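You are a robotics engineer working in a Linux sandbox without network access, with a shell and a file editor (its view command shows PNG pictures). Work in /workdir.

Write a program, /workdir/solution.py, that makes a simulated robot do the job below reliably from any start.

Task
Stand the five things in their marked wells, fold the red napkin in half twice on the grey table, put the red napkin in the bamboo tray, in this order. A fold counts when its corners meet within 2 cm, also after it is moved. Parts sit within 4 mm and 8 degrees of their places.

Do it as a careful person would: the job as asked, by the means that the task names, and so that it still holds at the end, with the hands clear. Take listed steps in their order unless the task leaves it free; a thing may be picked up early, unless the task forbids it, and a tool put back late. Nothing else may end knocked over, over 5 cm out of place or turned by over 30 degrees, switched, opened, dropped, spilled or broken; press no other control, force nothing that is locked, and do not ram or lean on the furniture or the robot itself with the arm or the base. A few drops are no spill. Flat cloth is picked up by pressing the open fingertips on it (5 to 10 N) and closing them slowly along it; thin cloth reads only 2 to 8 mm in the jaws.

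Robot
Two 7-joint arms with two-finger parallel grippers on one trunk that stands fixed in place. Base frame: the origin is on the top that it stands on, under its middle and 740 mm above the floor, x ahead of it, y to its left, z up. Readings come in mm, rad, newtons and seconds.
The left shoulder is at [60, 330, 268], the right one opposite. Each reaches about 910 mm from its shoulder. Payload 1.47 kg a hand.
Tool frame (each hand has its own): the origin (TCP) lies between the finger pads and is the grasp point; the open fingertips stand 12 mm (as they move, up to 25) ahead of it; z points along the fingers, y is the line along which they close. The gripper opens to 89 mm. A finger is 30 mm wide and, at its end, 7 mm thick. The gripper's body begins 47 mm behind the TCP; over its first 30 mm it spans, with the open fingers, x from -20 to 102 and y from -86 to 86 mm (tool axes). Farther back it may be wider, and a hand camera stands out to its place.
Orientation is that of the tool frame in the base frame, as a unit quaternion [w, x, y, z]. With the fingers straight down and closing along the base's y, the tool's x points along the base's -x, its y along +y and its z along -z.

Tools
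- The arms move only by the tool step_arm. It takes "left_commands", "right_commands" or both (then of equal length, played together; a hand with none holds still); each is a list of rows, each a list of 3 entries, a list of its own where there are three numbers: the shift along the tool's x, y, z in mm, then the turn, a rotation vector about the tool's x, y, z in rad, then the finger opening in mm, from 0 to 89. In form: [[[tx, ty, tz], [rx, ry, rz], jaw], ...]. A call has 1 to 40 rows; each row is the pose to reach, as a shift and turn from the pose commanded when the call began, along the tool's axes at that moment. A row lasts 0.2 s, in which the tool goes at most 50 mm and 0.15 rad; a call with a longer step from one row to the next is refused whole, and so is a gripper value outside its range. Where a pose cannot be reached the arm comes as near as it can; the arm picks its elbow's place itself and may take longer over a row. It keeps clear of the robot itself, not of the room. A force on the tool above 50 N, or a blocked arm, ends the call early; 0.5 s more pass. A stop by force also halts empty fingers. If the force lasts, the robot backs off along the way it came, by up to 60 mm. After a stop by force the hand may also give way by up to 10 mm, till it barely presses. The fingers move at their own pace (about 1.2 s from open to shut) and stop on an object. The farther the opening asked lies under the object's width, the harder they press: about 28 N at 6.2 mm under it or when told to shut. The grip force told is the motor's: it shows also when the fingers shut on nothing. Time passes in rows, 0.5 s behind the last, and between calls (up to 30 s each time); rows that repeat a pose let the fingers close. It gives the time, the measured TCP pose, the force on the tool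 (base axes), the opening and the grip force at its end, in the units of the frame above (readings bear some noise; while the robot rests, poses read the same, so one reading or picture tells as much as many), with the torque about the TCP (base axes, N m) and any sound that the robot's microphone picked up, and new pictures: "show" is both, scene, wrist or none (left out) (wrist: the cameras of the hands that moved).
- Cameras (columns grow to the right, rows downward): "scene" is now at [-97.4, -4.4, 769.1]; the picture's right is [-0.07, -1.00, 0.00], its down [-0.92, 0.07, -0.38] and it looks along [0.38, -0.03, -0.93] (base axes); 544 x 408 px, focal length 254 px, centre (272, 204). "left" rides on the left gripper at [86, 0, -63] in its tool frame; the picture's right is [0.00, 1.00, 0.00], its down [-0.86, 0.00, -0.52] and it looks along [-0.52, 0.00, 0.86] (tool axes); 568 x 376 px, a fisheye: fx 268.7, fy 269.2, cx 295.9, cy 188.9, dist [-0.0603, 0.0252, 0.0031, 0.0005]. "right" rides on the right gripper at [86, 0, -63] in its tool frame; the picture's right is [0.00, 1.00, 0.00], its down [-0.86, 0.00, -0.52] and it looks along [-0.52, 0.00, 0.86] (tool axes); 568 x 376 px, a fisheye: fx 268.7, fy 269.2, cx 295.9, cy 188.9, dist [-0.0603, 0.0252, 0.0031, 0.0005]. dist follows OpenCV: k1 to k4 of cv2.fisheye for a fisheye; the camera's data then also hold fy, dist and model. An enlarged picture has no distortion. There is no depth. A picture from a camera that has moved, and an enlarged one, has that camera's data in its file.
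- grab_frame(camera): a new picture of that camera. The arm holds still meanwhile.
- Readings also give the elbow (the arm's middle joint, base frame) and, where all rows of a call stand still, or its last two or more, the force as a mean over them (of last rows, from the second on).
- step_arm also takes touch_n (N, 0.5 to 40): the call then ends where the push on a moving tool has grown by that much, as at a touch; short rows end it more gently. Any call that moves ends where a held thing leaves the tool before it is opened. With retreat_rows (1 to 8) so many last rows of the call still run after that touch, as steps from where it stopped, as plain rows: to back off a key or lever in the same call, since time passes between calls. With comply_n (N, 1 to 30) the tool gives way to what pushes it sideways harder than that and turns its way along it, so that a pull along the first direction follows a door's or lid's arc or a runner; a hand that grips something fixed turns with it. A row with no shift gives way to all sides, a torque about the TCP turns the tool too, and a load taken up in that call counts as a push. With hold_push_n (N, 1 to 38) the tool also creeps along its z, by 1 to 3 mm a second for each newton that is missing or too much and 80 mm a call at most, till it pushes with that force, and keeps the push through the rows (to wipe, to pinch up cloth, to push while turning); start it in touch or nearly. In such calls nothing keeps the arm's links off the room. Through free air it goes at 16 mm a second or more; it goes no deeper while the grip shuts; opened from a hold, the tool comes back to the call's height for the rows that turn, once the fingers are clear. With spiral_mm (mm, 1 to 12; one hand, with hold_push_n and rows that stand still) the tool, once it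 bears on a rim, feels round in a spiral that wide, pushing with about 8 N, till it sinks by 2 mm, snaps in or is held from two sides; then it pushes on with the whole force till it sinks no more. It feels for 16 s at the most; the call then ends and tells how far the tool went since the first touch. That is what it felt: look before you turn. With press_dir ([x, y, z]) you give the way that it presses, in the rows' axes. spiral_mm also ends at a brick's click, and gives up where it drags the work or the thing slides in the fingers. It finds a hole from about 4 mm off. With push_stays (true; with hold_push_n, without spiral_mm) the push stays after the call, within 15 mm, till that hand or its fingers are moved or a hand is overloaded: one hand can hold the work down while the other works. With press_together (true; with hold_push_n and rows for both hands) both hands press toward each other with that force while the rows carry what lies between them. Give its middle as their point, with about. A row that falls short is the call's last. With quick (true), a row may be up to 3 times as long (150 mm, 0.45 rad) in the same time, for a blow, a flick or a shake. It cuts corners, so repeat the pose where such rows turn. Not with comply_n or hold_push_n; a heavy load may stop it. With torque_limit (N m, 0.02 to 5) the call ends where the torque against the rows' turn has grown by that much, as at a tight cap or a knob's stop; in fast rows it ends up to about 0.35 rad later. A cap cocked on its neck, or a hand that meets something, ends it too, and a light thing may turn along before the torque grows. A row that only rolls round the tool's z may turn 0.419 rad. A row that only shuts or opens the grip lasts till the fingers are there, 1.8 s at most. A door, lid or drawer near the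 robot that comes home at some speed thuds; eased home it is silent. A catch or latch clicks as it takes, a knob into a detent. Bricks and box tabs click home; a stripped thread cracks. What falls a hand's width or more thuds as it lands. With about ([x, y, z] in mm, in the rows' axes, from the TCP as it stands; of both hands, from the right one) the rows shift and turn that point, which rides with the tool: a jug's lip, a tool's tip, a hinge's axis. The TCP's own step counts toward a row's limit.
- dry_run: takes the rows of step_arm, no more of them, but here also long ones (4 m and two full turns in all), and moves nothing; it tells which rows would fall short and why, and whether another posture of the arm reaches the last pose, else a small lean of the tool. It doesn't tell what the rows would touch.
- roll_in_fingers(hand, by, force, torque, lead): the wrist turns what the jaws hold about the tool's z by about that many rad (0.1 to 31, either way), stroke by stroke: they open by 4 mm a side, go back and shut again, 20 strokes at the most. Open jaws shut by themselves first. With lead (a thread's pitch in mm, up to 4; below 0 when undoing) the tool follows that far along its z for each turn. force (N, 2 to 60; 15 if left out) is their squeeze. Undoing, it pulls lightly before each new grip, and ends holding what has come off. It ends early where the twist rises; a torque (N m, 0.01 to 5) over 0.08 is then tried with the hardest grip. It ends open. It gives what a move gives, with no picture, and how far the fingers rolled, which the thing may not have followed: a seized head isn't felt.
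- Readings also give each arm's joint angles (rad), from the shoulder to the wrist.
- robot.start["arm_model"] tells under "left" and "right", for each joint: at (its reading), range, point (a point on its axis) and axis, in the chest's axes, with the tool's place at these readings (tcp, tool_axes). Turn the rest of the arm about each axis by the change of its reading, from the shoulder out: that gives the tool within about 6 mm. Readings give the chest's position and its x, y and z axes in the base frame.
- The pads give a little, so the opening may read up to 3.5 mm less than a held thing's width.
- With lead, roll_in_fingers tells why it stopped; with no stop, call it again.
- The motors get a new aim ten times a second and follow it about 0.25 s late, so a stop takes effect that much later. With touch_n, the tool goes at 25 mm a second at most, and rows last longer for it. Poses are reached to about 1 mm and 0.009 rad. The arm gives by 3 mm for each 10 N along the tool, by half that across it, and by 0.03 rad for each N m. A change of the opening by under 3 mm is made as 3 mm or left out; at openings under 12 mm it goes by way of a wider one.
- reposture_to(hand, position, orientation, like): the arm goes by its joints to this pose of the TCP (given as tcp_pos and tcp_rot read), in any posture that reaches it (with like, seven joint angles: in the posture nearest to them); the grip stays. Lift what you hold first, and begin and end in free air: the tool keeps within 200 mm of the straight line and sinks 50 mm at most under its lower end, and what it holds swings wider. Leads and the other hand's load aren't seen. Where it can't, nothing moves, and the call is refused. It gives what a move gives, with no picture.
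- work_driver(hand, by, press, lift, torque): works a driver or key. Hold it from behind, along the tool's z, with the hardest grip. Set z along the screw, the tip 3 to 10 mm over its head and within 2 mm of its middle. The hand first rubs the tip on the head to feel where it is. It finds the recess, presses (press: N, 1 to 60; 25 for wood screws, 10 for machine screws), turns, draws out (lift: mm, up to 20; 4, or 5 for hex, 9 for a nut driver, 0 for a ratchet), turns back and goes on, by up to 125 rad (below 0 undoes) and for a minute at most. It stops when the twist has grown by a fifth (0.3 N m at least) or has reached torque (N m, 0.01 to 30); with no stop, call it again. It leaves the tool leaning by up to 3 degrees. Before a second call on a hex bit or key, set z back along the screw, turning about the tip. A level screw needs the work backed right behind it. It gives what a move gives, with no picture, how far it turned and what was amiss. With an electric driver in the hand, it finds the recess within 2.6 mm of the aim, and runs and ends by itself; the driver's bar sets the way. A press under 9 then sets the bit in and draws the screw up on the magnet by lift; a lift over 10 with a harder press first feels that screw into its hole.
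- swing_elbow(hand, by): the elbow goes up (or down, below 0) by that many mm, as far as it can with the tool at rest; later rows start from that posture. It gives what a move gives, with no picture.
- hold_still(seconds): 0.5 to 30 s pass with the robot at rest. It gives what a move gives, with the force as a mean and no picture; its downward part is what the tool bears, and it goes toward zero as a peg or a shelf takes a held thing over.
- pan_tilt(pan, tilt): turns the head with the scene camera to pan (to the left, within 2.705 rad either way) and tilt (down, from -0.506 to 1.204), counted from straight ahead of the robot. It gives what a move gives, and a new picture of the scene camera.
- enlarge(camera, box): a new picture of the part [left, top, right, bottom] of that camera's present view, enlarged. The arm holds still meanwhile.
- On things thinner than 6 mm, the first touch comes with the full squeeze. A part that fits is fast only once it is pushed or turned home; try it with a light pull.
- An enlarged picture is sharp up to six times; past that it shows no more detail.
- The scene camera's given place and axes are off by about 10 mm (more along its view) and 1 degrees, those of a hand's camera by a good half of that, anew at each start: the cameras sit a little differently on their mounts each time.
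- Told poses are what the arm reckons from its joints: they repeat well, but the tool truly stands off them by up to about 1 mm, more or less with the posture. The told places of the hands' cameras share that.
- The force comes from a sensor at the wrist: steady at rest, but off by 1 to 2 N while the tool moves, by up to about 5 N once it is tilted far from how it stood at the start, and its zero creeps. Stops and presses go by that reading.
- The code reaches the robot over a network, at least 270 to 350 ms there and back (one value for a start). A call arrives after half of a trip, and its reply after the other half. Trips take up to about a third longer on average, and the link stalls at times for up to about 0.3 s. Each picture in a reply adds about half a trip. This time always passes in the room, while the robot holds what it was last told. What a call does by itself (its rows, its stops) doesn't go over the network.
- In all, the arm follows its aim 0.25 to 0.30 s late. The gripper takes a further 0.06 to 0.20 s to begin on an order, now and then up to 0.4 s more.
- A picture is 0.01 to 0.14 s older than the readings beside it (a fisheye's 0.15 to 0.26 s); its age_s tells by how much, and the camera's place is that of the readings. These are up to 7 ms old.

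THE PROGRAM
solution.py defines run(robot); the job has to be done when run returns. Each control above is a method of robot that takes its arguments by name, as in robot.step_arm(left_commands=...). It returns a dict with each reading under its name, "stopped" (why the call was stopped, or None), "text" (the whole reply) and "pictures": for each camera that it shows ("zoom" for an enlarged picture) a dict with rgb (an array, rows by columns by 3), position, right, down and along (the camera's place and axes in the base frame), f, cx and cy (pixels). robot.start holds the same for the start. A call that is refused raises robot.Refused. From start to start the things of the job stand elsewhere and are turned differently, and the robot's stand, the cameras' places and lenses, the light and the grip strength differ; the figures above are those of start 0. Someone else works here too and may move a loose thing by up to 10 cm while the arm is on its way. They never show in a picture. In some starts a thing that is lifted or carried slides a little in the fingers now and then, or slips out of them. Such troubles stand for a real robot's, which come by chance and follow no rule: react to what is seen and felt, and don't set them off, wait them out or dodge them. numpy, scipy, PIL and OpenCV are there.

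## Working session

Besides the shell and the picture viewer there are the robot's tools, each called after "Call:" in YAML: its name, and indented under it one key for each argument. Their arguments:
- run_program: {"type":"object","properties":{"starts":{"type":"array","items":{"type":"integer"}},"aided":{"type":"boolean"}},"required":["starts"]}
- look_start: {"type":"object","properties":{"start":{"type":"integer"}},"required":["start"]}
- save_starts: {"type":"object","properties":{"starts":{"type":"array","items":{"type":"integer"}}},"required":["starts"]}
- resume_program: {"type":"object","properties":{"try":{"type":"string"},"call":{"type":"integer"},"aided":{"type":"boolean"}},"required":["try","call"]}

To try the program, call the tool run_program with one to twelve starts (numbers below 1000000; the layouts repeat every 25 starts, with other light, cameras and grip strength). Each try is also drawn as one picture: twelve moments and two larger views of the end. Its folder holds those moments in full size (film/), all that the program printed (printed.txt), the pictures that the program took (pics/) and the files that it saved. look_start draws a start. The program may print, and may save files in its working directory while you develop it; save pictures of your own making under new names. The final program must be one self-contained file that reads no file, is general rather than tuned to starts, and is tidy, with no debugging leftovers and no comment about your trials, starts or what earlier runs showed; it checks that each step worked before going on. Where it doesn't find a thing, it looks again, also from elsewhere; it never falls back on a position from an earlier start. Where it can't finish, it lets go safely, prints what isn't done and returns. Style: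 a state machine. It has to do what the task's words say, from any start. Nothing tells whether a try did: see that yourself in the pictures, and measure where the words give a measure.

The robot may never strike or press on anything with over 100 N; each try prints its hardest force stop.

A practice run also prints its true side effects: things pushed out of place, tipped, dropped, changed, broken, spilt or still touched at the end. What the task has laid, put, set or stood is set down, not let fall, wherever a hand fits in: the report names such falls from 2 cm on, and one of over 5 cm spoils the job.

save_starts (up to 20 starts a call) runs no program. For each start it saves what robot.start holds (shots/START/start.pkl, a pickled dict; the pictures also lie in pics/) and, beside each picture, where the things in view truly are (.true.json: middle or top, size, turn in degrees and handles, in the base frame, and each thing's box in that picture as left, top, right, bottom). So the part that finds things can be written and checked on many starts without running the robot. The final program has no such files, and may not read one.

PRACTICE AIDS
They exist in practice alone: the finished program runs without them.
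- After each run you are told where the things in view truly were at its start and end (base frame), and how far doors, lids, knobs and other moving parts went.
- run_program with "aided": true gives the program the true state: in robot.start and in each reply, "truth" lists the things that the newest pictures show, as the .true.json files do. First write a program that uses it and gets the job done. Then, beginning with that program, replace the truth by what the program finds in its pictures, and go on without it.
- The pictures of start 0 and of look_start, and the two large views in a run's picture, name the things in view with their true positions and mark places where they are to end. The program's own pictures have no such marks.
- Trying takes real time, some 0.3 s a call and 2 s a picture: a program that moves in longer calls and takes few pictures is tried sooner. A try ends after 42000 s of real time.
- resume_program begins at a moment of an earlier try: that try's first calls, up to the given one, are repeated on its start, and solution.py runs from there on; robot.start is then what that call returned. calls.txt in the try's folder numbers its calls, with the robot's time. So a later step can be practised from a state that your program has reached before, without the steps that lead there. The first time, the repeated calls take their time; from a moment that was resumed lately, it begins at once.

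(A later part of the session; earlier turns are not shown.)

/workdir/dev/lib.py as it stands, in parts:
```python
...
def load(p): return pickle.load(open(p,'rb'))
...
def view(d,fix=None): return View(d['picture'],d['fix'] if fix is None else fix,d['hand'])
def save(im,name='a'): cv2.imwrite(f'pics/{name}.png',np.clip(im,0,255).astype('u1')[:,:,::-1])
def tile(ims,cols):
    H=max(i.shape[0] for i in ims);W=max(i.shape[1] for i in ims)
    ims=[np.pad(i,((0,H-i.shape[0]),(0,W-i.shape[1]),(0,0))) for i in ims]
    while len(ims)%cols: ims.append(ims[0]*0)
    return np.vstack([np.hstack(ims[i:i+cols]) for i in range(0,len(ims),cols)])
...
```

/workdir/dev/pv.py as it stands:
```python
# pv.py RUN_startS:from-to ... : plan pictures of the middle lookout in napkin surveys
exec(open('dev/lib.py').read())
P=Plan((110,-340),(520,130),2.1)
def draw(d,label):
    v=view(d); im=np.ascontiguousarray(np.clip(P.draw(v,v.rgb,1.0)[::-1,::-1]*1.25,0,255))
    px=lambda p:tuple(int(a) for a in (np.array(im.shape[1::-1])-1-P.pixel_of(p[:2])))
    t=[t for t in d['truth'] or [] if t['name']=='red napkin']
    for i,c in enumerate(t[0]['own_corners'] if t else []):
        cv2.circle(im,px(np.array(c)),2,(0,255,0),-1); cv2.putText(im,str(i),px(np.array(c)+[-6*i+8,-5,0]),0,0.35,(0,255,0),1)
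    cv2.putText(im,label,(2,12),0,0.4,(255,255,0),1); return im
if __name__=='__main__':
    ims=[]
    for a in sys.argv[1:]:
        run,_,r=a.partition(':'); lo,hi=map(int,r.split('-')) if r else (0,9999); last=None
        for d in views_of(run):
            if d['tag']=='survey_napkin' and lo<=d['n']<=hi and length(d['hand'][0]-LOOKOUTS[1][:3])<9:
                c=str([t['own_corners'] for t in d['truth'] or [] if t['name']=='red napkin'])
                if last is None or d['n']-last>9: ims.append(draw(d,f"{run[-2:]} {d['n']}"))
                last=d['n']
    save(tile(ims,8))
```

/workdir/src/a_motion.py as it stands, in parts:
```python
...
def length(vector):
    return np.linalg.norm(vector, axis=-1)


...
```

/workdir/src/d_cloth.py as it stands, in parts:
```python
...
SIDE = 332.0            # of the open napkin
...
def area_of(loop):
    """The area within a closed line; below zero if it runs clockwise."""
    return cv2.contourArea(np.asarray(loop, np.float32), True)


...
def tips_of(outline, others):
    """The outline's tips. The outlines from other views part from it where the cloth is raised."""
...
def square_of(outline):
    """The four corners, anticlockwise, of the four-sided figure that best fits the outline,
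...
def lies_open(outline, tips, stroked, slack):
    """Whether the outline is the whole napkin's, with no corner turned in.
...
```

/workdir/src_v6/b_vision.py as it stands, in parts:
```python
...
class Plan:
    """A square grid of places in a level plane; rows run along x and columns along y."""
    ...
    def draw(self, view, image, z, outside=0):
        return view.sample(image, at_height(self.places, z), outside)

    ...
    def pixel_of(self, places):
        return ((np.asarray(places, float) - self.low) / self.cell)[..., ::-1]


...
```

```bash
cd /workdir && cat dev/t71.py dev/t76.py dev/lib.py dev/trace.py dev/lim.py dev/spy.py dev/fixed.py dev/log.py; cat src/c_things.py
```

```text
exec(open('dev/lib.py').read())
D=[d for f in sys.argv[1:] for d in load(f'pics/surv{f}.pkl')]
R=[]
for d in D:
    a,o,b=d['outlines']
    if area_of(o)/SIDE**2<0.96 or d['true'] is None: continue
    c=d['true']; q,stray=square_of(o); sides=length(q-np.roll(q,1,0))
    if np.abs(sides-SIDE).max()>13 or stray>19: continue
    pin=[l for l in open(f"runs/{d['run']}/log.txt") if l.startswith('   pinch ')]
    st=bool(d['k'] and d['k']<=len(pin) and 'edge' in pin[d['k']-1]); tips=tips_of(o,(a,b)); op=lies_open(o,tips,st,0)
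    for i in range(4):
        if st and q[i,0]>q[:,0].mean(): continue
        t=min(tips,key=lambda t:length(t.place-q[i])); near=np.roll(o,15-t.index,0)[:31]
        par=[distances(near,x) for x in (a,b)]
        cc=c[length(c[:,:2]-q[i]).argmin()]
        R.append((length(cc-np.r_[q[i],1]),f"{d['run'][:3]} {d['run'].split('start')[1]:2} {d['k']} z {cc[2]:.0f} blem {blemish(o,q[i],q[[i-1,i-3]]):.1f} trust {t.trust:.2f} par {par[0].mean():.1f} {par[1].mean():.1f} max {par[0].max():.1f} {par[1].max():.1f} short {SIDE-sides[i]:.0f} {SIDE-sides[i-3]:.0f} {'OPEN' if op else ''}"))
for r in sorted(R)[::-1][:60]: print(round(r[0]),r[1])
import glob,re,sys,numpy as np
L2=lambda v:np.linalg.norm(v,axis=-1)
T=lambda l:np.array(eval(l[l.index('[['):l.index(']]')+2]),float)
for f in sorted(sum([glob.glob(f'runs/{r}*/log.txt') for r in sys.argv[1:]],[])):
    L=open(f).read().split('\n'); out=''; st=''
    for i,l in enumerate(L):
        if l.startswith('STATE') and 'survey' not in l: st=l.split()[1]
        if l.startswith('   square'): sq=T(l)
        if l.startswith('   pinch half'):
            d=[sq[2]-sq[0],sq[3]-sq[1]]; P=eval(l[14:]); u=np.array(P['left'][0])-P['right'][0]; u/=L2(u); n=np.array([u[1],-u[0]])
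            a=max(d,key=lambda v:abs(v@(n-u))); b=min(d,key=lambda v:abs(v@(n-u)))
            out=f'pred {(L2(a)-L2(b))/2**.5:5.1f}'; first=True
        if l.startswith('   TRUE') and out:
            c=T(l)
            if st=='fold_once' and first:
                first=False; h=c[np.argsort(c[:,0])]; out+=f' | tail {(h[1]-h[0]).astype(int)} head {(h[3]-h[2]).astype(int)}'
            elif st in('fold_again','turn_round','stow','check_tray'): out+=f' {st[:4]} {L2(c[:,None]-c).max():.0f}'
        if l.startswith('   SNAP') and ('scooped' in l or 'down' in l) and st=='fold_again': out+=' g'+l.split('[')[-1].split(',')[0]
    if out: print(f[5:17].replace('_start',' ').strip('/l'),out)
import pickle,json,time,glob,sys
for f in sorted(glob.glob('src/*.py')): exec(open(f).read())
np.set_printoptions(precision=2, suppress=True, linewidth=170)
def load(p): return pickle.load(open(p,'rb'))
def things(s):
    th={}
    for c in ['scene','left','right']:
        for t in json.load(open(f'shots/{s%25}/pics/000_{c}.true.json'))['things']: th.setdefault(t['name'],t)
    return th
def view(d,fix=None): return View(d['picture'],d['fix'] if fix is None else fix,d['hand'])
def save(im,name='a'): cv2.imwrite(f'pics/{name}.png',np.clip(im,0,255).astype('u1')[:,:,::-1])
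def tile(ims,cols):
    H=max(i.shape[0] for i in ims);W=max(i.shape[1] for i in ims)
    ims=[np.pad(i,((0,H-i.shape[0]),(0,W-i.shape[1]),(0,0))) for i in ims]
    while len(ims)%cols: ims.append(ims[0]*0)
    return np.vstack([np.hstack(ims[i:i+cols]) for i in range(0,len(ims),cols)])
S0=load('shots/0/start.pkl'); ARMS={h:Arm(S0['arm_model'][h],np.array(S0['chest position'])) for h in HANDS}

def views_of(run):
    V=[d for f in sorted(glob.glob(f'runs/{run}/views*.pkl')) for d in load(f)]
    for d in V:
        if d['picture']['rgb'].ndim<3: d['picture']['rgb']=cv2.imdecode(d['picture']['rgb'],1)
    return V
# dev: traces states and key functions
def _wrap_state(name):
    f = getattr(Job, name)
    def g(self, *a):
        self.rig.tag = name; print('STATE', name, self.rig.reading['clock'], 'call', self.rig.robot.n)
        return f(self, *a)
    g.__name__ = name; setattr(Job, name, g)
for _n in 'recover locate_tray measure_wells survey_things pick carry place check_seat feel_table_edge survey_napkin spread fold_once slide_out fold_again turn_round stow check_tray lay_down stand_up take_back flick'.split():
    if hasattr(Job, _n): _wrap_state(_n)
_outl = Job.napkin_outlines
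def _outl2(self, *a):
    o = _outl(self, *a); t = self.rig.robot.true('red napkin')
    if t:
        c = np.array(t['own_corners']); print('   TRUE', c.astype(int).tolist(), t['lies_open'], 'top', t['top_z'], 'max', length(c[:, None] - c).max().round())
    sq, stray = square_of(o[len(o) // 2]); print('   square', sq.round().astype(int).tolist(), 'sides', length(sq - np.roll(sq, 1, 0)).round(), 'stray', round(stray, 1), 'area', round(area_of(o[len(o) // 2]) / SIDE ** 2, 2), 'front', self.front)
    self.rig.robot.nap = t
    return o
Job.napkin_outlines = _outl2
_hold = take_hold
def take_hold(rig, plan):
    t = getattr(rig.robot, 'nap', None); pinches = plan.pinches
    c = np.array(t['own_corners']) if isinstance(t, dict) else np.zeros((1, 3))
    print('   pinch', 'edge' if plan.course.way == PI else 'half' if plan.course.lean else 'y', {h: (p[:2].round().tolist(), float(round(p[3], 1)), 'corner', int(length(c[:, :2] - p[:2]).argmin()), round(length(c[:, :2] - p[:2]).min())) for h, p in pinches.items()})
    try: _hold(rig, plan)
    finally: print('   pinched', [rig.gap(h) for h in pinches])
_scoop = scoop_up
def scoop_up(rig, *a):
    try: return _scoop(rig, *a)
    finally: print('   scooped', [rig.gap(h) for h in HANDS])
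_feel = Rig.feel
def _feel2(self, goals, *a):
    r = _feel(self, goals, *a)
    print('   feel', r, [(self.measured(h)[0].round(1).tolist(), float(round(self.measured(h)[0][2] - goals[h][-1][2], 1)), self.force(h).tolist()) for h in goals]); return r
Rig.feel = _feel2
_tt = trace_top
def trace_top(view, kind, place, floor, *a):
    r = _tt(view, kind, place, floor, *a); print('   top', kind.label, floor, None if r is None else r - place); return r
_ea = edges_at
def edges_at(o, c):
    r = _ea(o, c); print('   edges', c, r); return r
def main(robot):
    job = Job(robot)
    if 'VARY' in globals(): VARY(robot)
    if robot.start['clock'] > 5:
        job.rig.fix['right'] = FIX; job.waiting = []; job.tray = np.array([300.5, TRAY_Y, 0.]); job.wells = {'x': 0}
        job.locate_tray = RESUME(job) if 'RESUME' in globals() else job.locate_tray
    job.run()
run = dev_run(main)
MOST_TROUBLES=7; MOST_SPREADS=11
CAP=140*60
_lg=Logged.__getattr__
def _capped(s,name):
    if time.time()-s.t0>CAP: raise RuntimeError('WALL CAP')
    return _lg(s,name)
Logged.__getattr__=_capped
# dev: extra pictures around the face grip and the releases
def snap(rig, tag, hands=('left',), jaw=True):
    old = getattr(rig, 'tag', '')
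    for hand in hands:
        rig.tag = tag
        if jaw:
            r = rig.robot.enlarge(camera=hand, box=[110, 90, 480, 340]); v = r['pictures']['zoom']
            VIEWS.append(dict(picture=dict(v, rgb=cv2.imencode('.png', np.asarray(v['rgb'], np.uint8))[1]), n=rig.robot.n, tag=tag))
        else: rig.look(hand)
    rig.tag = old; t = rig.robot.true('red napkin')
    if t: c = np.array(t['own_corners']); print('   SNAP', tag, c.astype(int).tolist(), 'max', length(c[:, None] - c).max().round(), [rig.gap(h) for h in HANDS])
_play = Rig.play
def _play2(self, tracks, jaws=None, **o):
    if jaws and len(tracks) == 2 and np.ndim(jaws['left']) and len(jaws['left']) == 14 and jaws['left'][0] > 70: snap(self, 'before', HANDS)
    return _play(self, tracks, jaws, **o)
Rig.play = _play2
_scoop2 = scoop_up
def scoop_up(rig, *a):
    try: return _scoop2(rig, *a)
    finally: snap(rig, 'scooped', HANDS)
_letgo = let_go
def let_go(rig, *a):
    snap(rig, 'down'); _letgo(rig, *a); snap(rig, 'laid', jaw=False)
FIX = np.array([-0.6489991083952897, -0.5666983016593325, 4.95923738472077, -0.00046913073776190035, -0.0029383405060898673, -0.0033614319477180167]); TRAY_Y = 270
import sys, pickle, time, traceback
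np.set_printoptions(precision=2, suppress=True, linewidth=170)
class Logged:
    """dev wrapper: logs calls"""
    def __init__(s, robot):
        s.r = robot; s.start = robot.start; s.Refused = robot.Refused; s.n = 0; s.f = open('calls.log', 'w'); s.truth = robot.start.get('truth'); s.t0=time.time()
        if len(s.start.get('pictures', {})) < 3:
            s.start = dict(s.start); s.start['pictures'] = dict(pickle.load(open('/workdir/shots/0/start.pkl', 'rb'))['pictures'], **s.start.get('pictures', {}))
    nap = None
    def __getattr__(s, name):
        def call(**kw):
            r = getattr(s.r, name)(**kw); s.n += 1
            if r.get('truth'): s.truth = r['truth']
            o = {k: (len(v) if k.endswith('commands') else v) for k, v in kw.items() if k not in ('like', 'orientation')}
            line = f"{s.n} {name} {o} real {time.time()-s.t0:.0f}"
            if 'right_tcp_pos' in r:
                hs = [h for h in HANDS if h + '_commands' in kw or kw.get('hand') == h]
                line += f" t={r['clock']} " + ' '.join(f"|{h[0]} {r[h+'_tcp_pos']} F{r[h+'_force']} gap {r[h+'_finger_gap']} gf {r[h+'_grip_force']}" for h in hs) + f" {r['stopped']}"
            keys = ('clock','left_','right_','chest','head','left joints','right joints','left elbow','right elbow')
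            if name not in ('enlarge','grab_frame'):
                for l in r['text'].split('\n'):
                    if l and not l.startswith(keys) and 'every row is in reach' not in l: line += '\n      > ' + l[:330]
            print(line, file=s.f, flush=True)
            return r
        return call
    def true(s, name):
        for t in s.truth or []:
            if t['name'] == name: return t
def keep(name, obj):
    pickle.dump(obj, open(name + '.pkl', 'wb'))
VIEWS = []
_look = Rig.look
def look_logged(self, camera, around=None):
    v = _look(self, camera, around)
    VIEWS.append(dict(picture=dict(v.picture, rgb=cv2.imencode('.png', np.asarray(v.picture['rgb'], np.uint8))[1]), hand=v.hand, fix=self.fix[camera].copy(), camera=camera, truth=self.robot.truth, n=self.robot.n, tag=getattr(self, 'tag', '')))
    return v
Rig.look = look_logged
def dev_run(main):
    def run(robot):
        sys.stdout = open('log.txt', 'w', buffering=1)
        try: main(Logged(robot))
        except Exception: traceback.print_exc(file=sys.stdout)
        for i in range(0, len(VIEWS), 70): keep('views' + (str(i // 70) if i else ''), VIEWS[i:i + 70])
    return run


# ---------------------------------------------------------------- the five things

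@dataclass(frozen=True)
class Kind:
    """A thing's shape, its look and where it is gripped."""
    name: str
    label: str      # of its well
    radius: float   # where it is gripped
    height: float
    top: float      # radius of its top
    shade: tuple    # its side against the table: log brightness, log red/green, log blue/green
    grip: float     # height of the TCP on it
    reach: float    # how far the TCP stands short of its axis

    @property
    def opening(self):
        return 2 * self.radius + 20


KINDS = (Kind("toothpick case", "PICKS", 12, 72, 12.3, (-0.75, -0.18, 0.16), 66, 13),
         Kind("water cup", "WATER", 28.5, 72, 29.2, (-0.5, 0.0, 0.0), 74, 11),
         Kind("oil cruet", "OIL", 17, 76, 12.4, (-0.75, -0.13, -0.38), 54, 13),
         Kind("pepper shaker", "PEPPER", 15, 63, 14.2, (-1.05, 0.0, 0.0), 58, 14),
         Kind("salt shaker", "SALT", 15, 63, 14.2, (-0.1, 0.04, -0.07), 58, 14))
GRIP_PITCH = 0.8
PLACING_HEADING = 2.07  # from the tray's x axis; leaves the fingers room among the wells
CARRY_HEIGHT = 95.0     # of a carried thing's foot
LEAST_SCORE = 0.15


def shades_of(view):
    """Log brightness, log red/green and log blue/green of each pixel, against the table's grey."""
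    red, green, blue = np.moveaxis(np.log(blurred(view.rgb, 0.7) + 5), -1, 0)
    shades = np.stack([(red + green + blue) / 3, red - green, blue - green], -1)
    table = Plan((120, -420), (480, 80), 8.0)
    seen = table.draw(view, view.open_part(), 0) > 0.99
    samples = table.draw(view, shades, 0)[seen] if seen.any() else shades.reshape(-1, 3)
    unred = samples[:, 1] < np.percentile(samples[:, 1], 10) + 0.25
    return shades - np.median(samples[unred], axis=0)


def edge_ways(image, seen):
    """The cosine and the sine of twice each cell's slope angle, fading where there is no edge."""
    along_x, along_y = np.gradient(blurred(image, 0.7), axis=(0, 1))
    xx, yy, xy = [(a * b).sum(-1) for a, b in ((along_x,) * 2, (along_y,) * 2, (along_x, along_y))]
    weight = seen / (xx + yy + 0.05 ** 2)
    return (xx - yy) * weight, 2 * xy * weight


def bell(offsets, sigma):
    return np.exp(-0.5 * (offsets / sigma) ** 2)


def mean_under(image, weights):
    return cv2.filter2D(image, -1, weights / np.abs(weights).sum())


def ring_evidence(image, seen, radius):
    """For each cell of a plan, how fully edges run round it at that many cells."""
    offsets = Plan((-int(radius) - 3,) * 2, (int(radius) + 4,) * 2, 1.0).places
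    band = bell(length(offsets) - radius, 0.7)
    twice = unit(2 * np.arctan2(offsets[..., 1], offsets[..., 0]))
    return sum(cv2.filter2D(edges, -1, band * part) for edges, part in zip(edge_ways(image, seen), twice)) / band.sum()


def standing_scores(views, kinds, plan, floor=0.0):
    """How well each kind's top edge and side shade fit at each place of the plan."""
    scores = {kind: np.full(plan.places.shape[:2], 0.3 * np.log(0.1)) for kind in kinds}
    counts = {kind: np.full(plan.places.shape[:2], 0.3) for kind in kinds}
    for view in views:
        shades, mask = shades_of(view), view.open_part()
        sides = [plan.draw(view, shades, floor + z) for z in (22, 30, 38)]
        for kind in kinds:
            top = floor + kind.height
            seen = cv2.erode(plan.draw(view, mask, top), np.ones((5, 5)))
            edge = ring_evidence(plan.draw(view, shades, top), seen, kind.top / plan.cell)
            match = np.mean([1 / (1 + (((side - kind.shade) / (0.4, 0.13, 0.15)) ** 2).sum(-1))
                             for side in sides], axis=0)
            fit = blurred(edge * (0.2 + 0.8 * match), 0.6)
            scores[kind] += seen * np.log(np.maximum(fit, 0.02))
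            counts[kind] += seen
    return {kind: np.exp(scores[kind] / counts[kind]) for kind in kinds}


def find_things(views, kinds, plan, free):
    """Places of those of the kinds that stand on the plan's free cells, no two in one spot."""
    choices = []
    for kind, score in standing_scores(views, kinds, plan).items():
        score *= free
        peaks = [(LEAST_SCORE, kind, None)]
        while len(peaks) < 4 and score.max() > LEAST_SCORE:
            place = plan.places.reshape(-1, 2)[score.argmax()]
            peaks.append((score.max(), kind, place))
            score[length(plan.places - place) < 22] = 0
        choices.append(peaks)

    def worth(choice):
        standing = [(kind, place) for _, kind, place in choice if place is not None]
        apart = all(length(p - q) > a.radius + b.radius - 4 for (a, p), (b, q) in combinations(standing, 2))
        return apart * sum(score for score, _, _ in choice)

    return {kind: place for _, kind, place in max(product(*choices), key=worth) if place is not None}


def trace_top(view, kind, place, floor, reach, mask=None):
    """The middle of a thing's top, if its round edge shows within reach of the place."""
    shades, z = blurred(np.log(view.rgb + 10), 0.6), floor + kind.height
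    mask = view.open_part() if mask is None else mask
    plan = Plan(place - reach - kind.top - 6, place + reach + kind.top + 6, 1.0)
    evidence = ring_evidence(2 * plan.draw(view, shades, z), plan.draw(view, mask, z), kind.top)
    guess = plan.places.reshape(-1, 2)[np.argmax(evidence * (length(plan.places - place) < reach))]
    middle, radius, share = trace_circle(view, 60 * shades, guess, z, kind.top, 3.0, mask=mask)
    return middle if share > 0.55 and abs(radius / kind.top - 1) < 0.17 else None


def grip_pose(kind, place, floor, heading):
    """The hand's pose that grips a thing whose foot is at that place and height."""
    return pose_of(place - kind.reach * unit(heading), floor + kind.grip, heading, GRIP_PITCH)


def clearance(pose, opening, others):
    """The least room between the hand and the other things, given as (kind, place, floor)."""
    points = hand_points(opening) @ axes_of(pose).T + pose[:3]
    room = [np.hypot(np.maximum(length(points[:, :2] - place) - kind.radius, 0),
                     np.maximum(points[:, 2] - floor - kind.height, 0)).min()
            for kind, place, floor in others]
    return min(room, default=np.inf)


def approach_pose(grip):
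    """From here the hand's camera sees the thing that it is about to grip."""
    return raised(shifted(grip, -25 * unit(grip[3])), 68)


def carry_poses(kind, grip, well, heading):
    """From the grip up, round the robot's trunk, to where the well shows beyond the thing."""
    behind = well - (2.3 * kind.top + 30) * unit(heading)
    return [raised(grip, CARRY_HEIGHT), grip_pose(kind, (max(grip[0], 310), -50), CARRY_HEIGHT, heading),
            grip_pose(kind, behind, CARRY_HEIGHT, heading)]


def ways_to_grip(arm, kind, place, others, well, placing_heading):
    """Grips by which the thing can be taken to its well, the best first, as (hold, heading)."""
    rated = []
    for slant, shy in product(np.radians(np.arange(-176, 177, 8)), (0, 4)):
        hold, heading = replace(kind, reach=kind.reach + shy), angle_of(place - arm.foot) + slant
        grip = grip_pose(hold, place, 0.0, heading)
        room = clearance(grip, kind.opening, others)
        if room > 3 and arm.foot_room(grip, kind.opening) > FOOT_ROOM:
            rated.append((min(room, 20) - 3 * abs(slant - 1.6) - 3 * shy, hold, heading, grip))
    for _, hold, heading, grip in sorted(rated, key=lambda way: -way[0]):
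        stops = [approach_pose(grip), grip, *carry_poses(hold, grip, well, placing_heading)]
        joints = arm.posture(stops[0])
        poses = [pose for a, b in zip(stops, stops[1:]) for pose in steps_between(a, b, 60, 0.3)]
        if joints is not None and arm.follow(joints, poses) is not None:
            yield hold, heading


# ---- a thing that has fallen over

FALLEN_PITCH = -0.35    # of the grip on it; a quarter turn upward from there stands it on its far end
LEAST_LYING_SCORE = 0.11
LEAST_MARKS = 0.12      # the contrast on a thing's top


def find_fallen(views, kind, plan, free, turns, floor=0.0):
    """The score, place and turn at which the long edges, ends and shade of a lying thing fit best."""
    size = 2 * int(kind.height / 4 + 8)
    offsets = Plan((-size,) * 2, (size + 1,) * 2, plan.cell).places
    scores, counts = np.full((len(turns), *plan.places.shape[:2]), 0.3 * np.log(0.05)), 0.3
    for view in views:
        shades = shades_of(view)
        flank, back = [plan.draw(view, shades, floor + share * kind.radius) for share in (1.0, 1.85)]
        seen = cv2.erode(plan.draw(view, view.open_part(), floor + kind.radius), np.ones((5, 5)))
        edges = np.array([edge_ways(flank, seen), edge_ways(back, seen)])
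        match = 1 / (1 + (((flank - kind.shade) / (0.6, 0.13, 0.15)) ** 2).sum(-1))
        for score, turn in zip(scores, turns):
            along, across = np.moveaxis(turned(offsets, -turn), -1, 0)
            on_flank, on_back = np.tensordot(edges, unit(2 * turn), (1, 0))
            within, wide = np.abs(along) < 0.45 * kind.height, np.abs(across) < 0.7 * kind.radius
            one, other = [np.maximum(mean_under(-on_flank, within * bell(across - side * kind.radius, 2.5)), 0)
                          for side in (-1.05, 1.05)]
            ends = np.maximum(mean_under(on_back, wide * bell(np.abs(along) - kind.height / 2, 2.5)), 0)
            fit = np.sqrt(one * other) * (0.3 + 2 * ends) * (0.2 + 0.8 * mean_under(match, 1.0 * within * wide))
            score += seen * np.log(np.maximum(fit, 0.02))
        counts += seen
    scores = np.exp(scores / counts) * free
    turn, row, column = np.unravel_index(scores.argmax(), scores.shape)
    return scores.max(), plan.places[row, column], turns[turn]


def end_marks(view, kind, place, floor, heading):
    """The contrast on the end of a lying thing that points toward heading. Its foot is plain."""
    spots = Plan((-kind.radius - 12,) * 2, (kind.radius + 12.5,) * 2, 1.0).places
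    face = view.sample(np.log(view.rgb + 10), at_height(
        place + kind.height / 2 * unit(heading) + spots[..., :1] * unit(heading + PI / 2),
        floor + kind.radius + spots[..., 1:]))
    rim = np.maximum(*[ring_evidence(2 * face, 1.0, radius) for radius in (kind.top, kind.radius)])
    middle = spots.reshape(-1, 2)[np.argmax(rim * (length(spots) < 8))]
    return face.mean(-1)[length(spots - middle) < 0.65 * kind.top].std()


def fallen_grip(kind, place, floor, heading, pitch=FALLEN_PITCH):
    """The hand's pose that grips a lying thing near the end that points toward heading."""
    return pose_of(place + (kind.grip - 5 - kind.height / 2 - 15 * (pitch - FALLEN_PITCH)) * unit(heading),
                   floor + max(30.0, kind.radius + 10), heading, pitch)


def stood_up(kind, place, heading):
    """The pose in which that grip has the thing standing at the place."""
    short = max(30.0 - kind.radius, 10.0)
    return pose_of(place - short * unit(heading), kind.grip - 5, heading, FALLEN_PITCH + PI / 2)
```

```bash
cd /workdir && python3 dev/t76.py 062 064 065; python3 dev/t71.py 062 063 064 2>&1 | head -50; ls pics/*.pkl; cat dev/t20.py; ls runs | tail -30
```

```text
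062 47 pred   3.0 | tail [4 4 0] head [ 6 -1  0] g1.9 g1.9 fold 12
062 48 pred  -2.0 | tail [ 2 -2  0] head [ 2 -1  0] g1.9 g1.9 fold 12
062 49 pred   6.9 | tail [27 -1 10] head [31 29  4]
062 51 pred  -2.6 | tail [ 7 -3 -1] head [ 9 -4 -4] g2.0 g2.0 fold 13
062 52 pred  -2.5 | tail [ 7 -1 -1] head [ 4 -5 -1] g2.5 g2.5 fold 10
062 54 pred  -8.2 | tail [ 6 -2  0] head [ 9 -1  1] g1.9 g1.9 fold 11
062 55 pred   4.0 | tail [10  0  3] head [5 1 5] g2.3 g2.3 fold 9
062 56 pred   7.0 | tail [16  6  0] head [4 3 0] g2.0 g2.4 fold 12
062 58 pred  -5.5 | tail [ 7 -6  0] head [ 13   1 -11] g2.8 g2.4 fold 13 turn 12 chec 12
064 59 pred   4.0 | tail [25  2  0] head [5 1 2]
064 60 pred   6.7 | tail [12  5  2] head [6 3 0] g3.2 g2.3 fold 14 turn 15
064 61 pred   6.0 | tail [ 11 -14  -1] head [ 2  0 -6]
064 62 pred  -2.0 | tail [ 1  0 -4] head [1 1 0] g2.4 g2.7 fold 11 turn 11 chec 11
064 63 pred  -3.1 | tail [ 1  1 -7] head [ 7  1 -7] g2.4 g2.7 fold 18 turn 17 stow 18 stow 19 stow 22 chec 24
064 64 pred   0.4 | tail [10  5 10] head [17 23  1] g3.2 g2.9 fold 32 turn 32 chec 33
064 65 pred   5.5 | tail [13 10 -2] head [  8  -3 -15]
064 67 pred   5.2 | tail [ 6 -1  5] head [10  2  0] g1.9 g1.9 fold 15 turn 14 chec 13
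064 68 pred  10.5 | tail [7 5 1] head [3 5 1] g2.4 g1.9 fold 10 turn 9 chec 9
064 69 pred  -0.8 | tail [5 1 0] head [29  6  6] g3.2 g2.7 fold 29 turn 28 chec 26
064 70 pred   5.5 | tail [5 6 1] head [10  0  1] g1.9 g1.9 fold 14 turn 16 chec 15
065 71 pred  -3.5 | tail [ 21 -18   0] head [2 4 1] g2.0 g2.0 fold 319
065 72 pred  -3.5 | tail [5 0 0] head [2 5 2] g1.9 g2.4 fold 11 turn 10 chec 10
065 73 pred   4.0 | tail [2 1 1] head [ 3 -3  3] g2.7 g2.4 fold 12 turn 14 chec 16
065 74 pred -12.0 | tail [ 3  1 -3] head [12 -1 -8] g2.4 g2.9 fold 13 turn 13 chec 15
065 76 pred  -7.0 | tail [ 6 -4 -1] head [12 -1  0] g2.8 g2.8 fold 27 turn 28 chec 13
065 77 pred   2.5 | tail [5 6 0] head [11  0  0] g2.0 g2.0 fold 16 turn 17 stow 23 stow 21 stow 33 chec 80 chec 80 chec 80
065 78 pred  -4.5 | tail [ 3 -1 -3] head [ 4 -2  0] g2.5 g2.5 fold 14 turn 13 stow 15 stow 22
065 79 pred   3.0 | tail [ 1 -1  1] head [10  2  0] g3.2 g1.9 fold 12 turn 12 chec 12
065 80 pred  -1.2 | tail [2 2 0] head [4 4 3] g1.9 g2.5 fold 17 turn 16 chec 16
065 81 pred   2.0 | tail [8 8 0] head [11  1  0] g1.9 g1.9 fold 18 turn 22 chec 25
065 82 pred   5.0 | tail [8 5 3] head [0 0 1] g2.0 g2.0 fold 322 g2.0 g2.0 fold 6 turn 5 stow 16 stow 17 chec 104 chec 104 chec 104
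Traceback (most recent call last):
  File "/workdir/dev/t71.py", line 2, in <module>
    D=[d for f in sys.argv[1:] for d in load(f'pics/surv{f}.pkl')]
                                        ~~~~^^^^^^^^^^^^^^^^^^^^^
  File "<string>", line 4, in load
FileNotFoundError: [Errno 2] No such file or directory: 'pics/surv063.pkl'
pics/cands.pkl
pics/first.pkl
pics/labels.pkl
pics/pairs.pkl
pics/sides.pkl
pics/surv041.pkl
pics/surv057.pkl
pics/surv058.pkl
pics/surv060.pkl
pics/surv062.pkl
pics/surv064.pkl
exec(open('dev/lib.py').read())
import os
def surveys(run):
    V=[d for d in views_of(run) if d['tag']=='survey_napkin']; out=[]
    for a,b,c in zip(V,V[1:],V[2:]):
        if all(length(d['hand'][0]-L[:3])<9 for d,L in zip((a,b,c),LOOKOUTS)): out.append((a,b,c))
    return out
if __name__=='__main__':
    data=[]
    for r in sys.argv[2:]:
      for d in sorted(glob.glob(f'runs/{r}*')):
        run=os.path.basename(d)
        for k,tri in enumerate(surveys(run)):
            o=[napkin_outline(view(x)) for x in tri]
            if any(x is None for x in o): continue
            t=[t for t in tri[1]['truth'] or [] if t['name']=='red napkin']
            data.append(dict(run=run,k=k,n=tri[1]['n'],outlines=o,true=np.array(t[0]['own_corners']) if t else None,view=tri[1]))
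    pickle.dump(data,open(sys.argv[1],'wb')); print(len(data))
062_start53
062_start54
062_start55
062_start56
062_start57
062_start58
064_start59
064_start60
064_start61
064_start62
064_start63
064_start64
064_start65
064_start66
064_start67
064_start68
064_start69
064_start70
065_start71
065_start72
065_start73
065_start74
065_start75
065_start76
065_start77
065_start78
065_start79
065_start80
065_start81
065_start82
```

```bash
cd /workdir && time python3 dev/t20.py pics/surv065.pkl 065 && python3 dev/t71.py 060 062 064 065 2>&1 | head -62; cat dev/pv3.py dev/vw.py
```

```text
71
36 062 47 6 z 1 blem 13.3 trust 0.17 par 4.4 5.4 max 6.2 9.0 short 10 -5 
29 062 48 7 z 1 blem 12.1 trust 0.22 par 3.3 2.7 max 4.3 5.0 short -2 1 
29 065 74 4 z 14 blem 12.1 trust 0.23 par 3.1 3.1 max 6.5 5.0 short -3 -1 
28 064 70 2 z 1 blem 7.5 trust 0.48 par 1.9 2.3 max 3.6 4.0 short 12 11 
28 064 61 8 z 18 blem 12.3 trust 0.13 par 3.9 9.1 max 7.4 11.0 short 8 -3 
28 064 61 10 z 1 blem 15.0 trust 0.22 par 3.6 3.2 max 6.5 6.3 short -1 1 
24 062 49 4 z 3 blem 16.9 trust 0.13 par 2.8 2.2 max 4.0 4.1 short -2 -2 
22 064 69 3 z 1 blem 7.9 trust 0.27 par 1.7 5.1 max 4.0 8.7 short 7 0 
22 062 48 5 z 1 blem 13.9 trust 0.24 par 0.9 2.4 max 2.0 3.1 short -1 -1 
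21 064 61 9 z 1 blem 12.2 trust 0.21 par 1.7 1.9 max 3.0 3.2 short -6 -0 
20 062 49 3 z 1 blem 15.8 trust 0.22 par 1.0 3.3 max 2.7 4.7 short 1 -3 
19 064 61 11 z 1 blem 12.3 trust 0.23 par 1.7 2.4 max 3.1 4.8 short 1 -4 
19 060 45 4 z 8 blem 10.2 trust 0.27 par 1.1 3.4 max 1.7 4.7 short -4 7 
16 060 41 5 z 2 blem 9.4 trust 0.15 par 4.8 7.4 max 9.4 12.5 short 9 -4 
15 064 65 7 z 3 blem 6.0 trust 0.47 par 2.3 3.5 max 4.0 5.0 short 1 -3 OPEN
14 060 45 5 z 10 blem 6.8 trust 0.30 par 3.1 3.7 max 5.0 5.2 short -1 7 OPEN
14 060 45 4 z 1 blem 9.1 trust 0.27 par 3.4 2.7 max 6.1 6.1 short 7 -3 
14 064 65 4 z 2 blem 6.6 trust 0.34 par 2.9 3.5 max 4.6 5.1 short -5 -4 OPEN
14 065 74 9 z 6 blem 6.2 trust 0.46 par 2.3 3.3 max 4.0 5.0 short 7 -3 OPEN
14 065 71 8 z 14 blem 6.0 trust 0.35 par 2.4 3.5 max 4.0 7.1 short 1 0 OPEN
13 062 51 3 z 1 blem 7.0 trust 0.45 par 2.2 3.6 max 4.0 6.9 short -7 -0 OPEN
12 060 42 6 z 1 blem 5.5 trust 0.38 par 2.8 3.1 max 4.2 5.0 short -2 -3 OPEN
12 062 48 8 z 1 blem 6.2 trust 0.34 par 3.1 3.1 max 4.0 4.0 short -3 -4 OPEN
12 064 70 3 z 1 blem 5.8 trust 0.68 par 1.4 2.7 max 3.0 5.0 short -3 1 OPEN
12 062 48 5 z 1 blem 6.4 trust 0.27 par 3.1 4.0 max 4.1 5.2 short -1 -9 
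12 060 37 3 z 1 blem 7.1 trust 0.57 par 1.5 1.9 max 3.0 3.1 short 0 -5 OPEN
12 065 71 5 z 1 blem 6.9 trust 0.45 par 2.4 2.4 max 3.5 3.2 short -4 -0 
11 064 59 5 z 1 blem 5.3 trust 0.46 par 2.2 2.7 max 4.0 4.0 short -0 -3 OPEN
11 064 61 11 z 2 blem 6.0 trust 0.47 par 2.0 2.9 max 4.0 4.1 short -4 -0 
11 062 49 7 z 2 blem 8.9 trust 0.40 par 2.2 2.5 max 3.8 4.0 short -2 6 
11 062 58 7 z 1 blem 6.1 trust 0.60 par 1.6 1.7 max 2.6 3.0 short -1 0 OPEN
11 060 41 6 z 1 blem 4.3 trust 0.36 par 2.7 3.4 max 4.9 6.0 short -3 -5 OPEN
11 065 82 5 z 2 blem 4.7 trust 0.54 par 1.7 2.7 max 3.0 4.9 short -2 -1 OPEN
11 065 71 8 z 1 blem 6.8 trust 0.44 par 2.4 2.2 max 3.1 3.6 short 0 -2 OPEN
11 065 80 6 z 1 blem 6.1 trust 0.43 par 2.3 2.5 max 3.6 4.0 short 0 -3 OPEN
10 065 79 4 z 1 blem 5.9 trust 0.57 par 1.7 2.5 max 3.2 3.7 short -2 -0 OPEN
10 060 41 5 z 1 blem 3.1 trust 0.55 par 1.7 3.1 max 3.2 6.0 short -7 9 
10 064 67 2 z 1 blem 7.4 trust 0.51 par 1.8 2.4 max 3.0 5.1 short 1 8 OPEN
10 062 47 6 z 4 blem 7.0 trust 0.53 par 2.1 7.6 max 4.0 8.0 short -5 -5 
10 065 77 7 z 1 blem 6.4 trust 0.58 par 1.9 1.6 max 3.0 3.7 short -2 -2 OPEN
10 065 72 2 z 1 blem 5.5 trust 0.52 par 1.8 2.4 max 3.0 4.0 short -1 2 OPEN
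10 064 63 3 z 1 blem 4.9 trust 0.55 par 1.8 3.3 max 3.6 6.1 short 4 -2 OPEN
10 060 39 7 z 2 blem 4.6 trust 0.46 par 2.2 2.6 max 4.0 5.0 short -3 -5 OPEN
10 065 76 2 z 1 blem 4.3 trust 0.56 par 1.7 2.0 max 3.1 3.1 short 0 3 
10 064 62 3 z 1 blem 5.0 trust 0.40 par 2.5 2.9 max 4.1 6.0 short -2 -5 OPEN
10 065 78 5 z 1 blem 3.9 trust 0.43 par 2.3 3.3 max 4.1 6.0 short 1 -2 OPEN
10 060 39 6 z 1 blem 4.8 trust 0.42 par 2.4 2.9 max 4.3 5.0 short -1 -4 OPEN
10 062 53 7 z 1 blem 5.5 trust 0.44 par 2.5 2.8 max 3.4 4.1 short -2 -2 OPEN
9 060 38 3 z 7 blem 7.2 trust 0.55 par 1.9 2.2 max 3.0 4.5 short 2 -1 OPEN
9 064 63 3 z 1 blem 4.6 trust 0.55 par 1.6 2.8 max 3.1 5.0 short -2 -4 OPEN
9 062 49 2 z 1 blem 6.9 trust 0.48 par 1.9 2.4 max 3.6 4.0 short 1 4 OPEN
9 060 42 6 z 8 blem 6.4 trust 0.46 par 2.0 3.8 max 3.4 6.6 short 5 -2 OPEN
9 065 78 5 z 1 blem 3.2 trust 0.50 par 2.0 2.8 max 3.5 5.9 short 0 1 OPEN
9 060 37 3 z 1 blem 3.3 trust 0.74 par 1.1 1.8 max 2.0 4.0 short 8 0 OPEN
9 065 73 3 z 1 blem 5.9 trust 0.47 par 2.4 2.2 max 3.5 4.0 short -2 -3 OPEN
9 062 54 4 z 1 blem 5.5 trust 0.30 par 2.2 3.7 max 3.9 7.0 short 6 -5 OPEN
9 062 47 8 z 2 blem 2.6 trust 0.49 par 2.2 3.9 max 3.3 5.0 short -2 -5 OPEN
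9 064 59 8 z 2 blem 4.0 trust 0.48 par 2.0 2.6 max 3.0 5.0 short -5 -0 OPEN
9 060 36 5 z 3 blem 3.2 trust 0.59 par 1.6 2.2 max 3.0 4.1 short 2 -3 OPEN
9 062 52 3 z 1 blem 7.6 trust 0.45 par 1.9 2.7 max 3.1 6.1 short -0 -2 OPEN
# pv3.py RUN [starts]: one row per start, one picture per napkin survey, with the pinches that followed
import sys,re,os,glob
args=sys.argv[1:]; sys.argv=sys.argv[:1]
exec(open('dev/pv.py').read().split("if __name__")[0].replace('Plan((110,-340),(520,130),2.1)','Plan((100,-340),(520,160),float(os.environ.get("CELL",1.9)))'))
rows=[]; N=int(os.environ.get('N',6))
for d in sorted(glob.glob(f'runs/{args[0]}_*'),key=lambda d:int(d.split('start')[1])):
    s=d.split('start')[1]
    if args[1:] and s not in args[1:]: continue
    pin=[]; n=0
    for l in open(d+'/log.txt'):
        m=re.match(r'STATE \w+ [\d.]+ call (\d+)',l)
        if m: n=int(m[1])
        if l.startswith('   pinch '): pin.append((n,eval(l[l.index('{'):])))
    ims=[]; last=None
    for v in views_of(os.path.basename(d)):
        if v['tag']=='survey_napkin' and length(v['hand'][0]-LOOKOUTS[1][:3])<9:
            if last is None or v['n']-last>9:
                im=draw(v,f"{s} {v['n']}"); px=lambda p:tuple(int(a) for a in (np.array(im.shape[1::-1])-1-P.pixel_of(p[:2])))
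                for n,ps in pin:
                    if 0<=n-v['n']<7:
                        for h,p in ps.items():
                            c=np.array(p[0]); u=22*unit(p[1]+PI/2); cv2.line(im,px(c-u),px(c+u),(0,255,255) if h=='left' else (255,255,255),2)
                ims.append(im)
            last=v['n']
    ims=ims[int(os.environ.get('FROM',0)):][:N]
    if ims: rows+=ims+[ims[0]*0]*(N-len(ims))
save(tile(rows,int(os.environ.get('COLS',N))))
"""vw.py RUN[:tagfilter] ... : tiles saved views"""
import sys
exec(open('dev/lib.py').read())
ims=[]; cols=4; W=320
for a in sys.argv[1:]:
    if a.startswith("w="): W=int(a[2:])
for a in sys.argv[1:]:
    if a.startswith('cols='): cols=int(a[5:]); continue
    if a.startswith('w='): W=int(a[2:]); continue
    run,*f=a.split(':')
    for d in views_of(run):
        if f and not any(x==d['tag'] or x==str(d['n']) for x in f): continue
        im=np.ascontiguousarray(d['picture']['rgb']).astype('u1'); im=cv2.resize(im,(W,int(im.shape[0]*W/im.shape[1])),interpolation=cv2.INTER_AREA)
        im=(255*(im/255.)**0.7).astype('u1')
        cv2.putText(im,f"{run.replace('_start',' s')} {d['n']} {d['tag']}",(3,12),0,0.4,(255,255,0),1); ims.append(im)
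save(tile(ims,cols))
real	0m17.228s
user	0m15.781s
sys	0m1.284s
```

```bash
cd /workdir && cat > dev/t77.py <<'E'
exec(open('dev/lib.py').read())
D=[d for f in sys.argv[1:] for d in load(f'pics/surv{f}.pkl')]
R=[]
for d in D:
    a,o,b=d['outlines']
    if area_of(o)/SIDE**2<0.96 or d['true'] is None: continue
    c=d['true']; q,stray=square_of(o); sides=length(q-np.roll(q,1,0))
    if np.abs(sides-SIDE).max()>13 or stray>19: continue
    pin=[l for l in open(f"runs/{d['run']}/log.txt") if l.startswith('   pinch ')]
    st=bool(d['k'] and d['k']<=len(pin) and 'edge' in pin[d['k']-1]); tips=tips_of(o,(a,b)); op=lies_open(o,tips,st,0)
    if not op: continue
    for i in range(4):
        cc=c[length(c[:,:2]-q[i]).argmin()]; e=length(cc-np.r_[q[i],1])
        t=min(tips,key=lambda t:length(t.place-q[i]))
        R.append((e,d,q[i],cc,t.trust,st and q[i,0]>q[:,0].mean()))
R.sort(key=lambda r:-r[0]); ims=[]
for e,d,q,cc,tr,st in R[:30]:
    v=view(d['view']); P=Plan(q-50,q+50,0.5); im=np.ascontiguousarray(np.clip(P.draw(v,v.rgb,1.0),0,255)).astype('u1')
    im=(255*(im/255.)**0.6).astype('u1')
    cv2.circle(im,tuple(int(x) for x in P.pixel_of(cc[:2])),2,(0,255,255),-1)
    cv2.circle(im,tuple(int(x) for x in P.pixel_of(q)),2,(0,255,0),-1)
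    cv2.putText(im,f"{d['run'][:3]}/{d['run'].split('start')[1]} e{e:.0f} z{cc[2]:.0f} t{tr:.2f} {'S' if st else ''}",(2,12),0,0.4,(255,255,0),1); ims.append(im)
save(tile(ims,6)); print(len(R))
E
python3 dev/t77.py 060 062 064 065
```

```text
216
```

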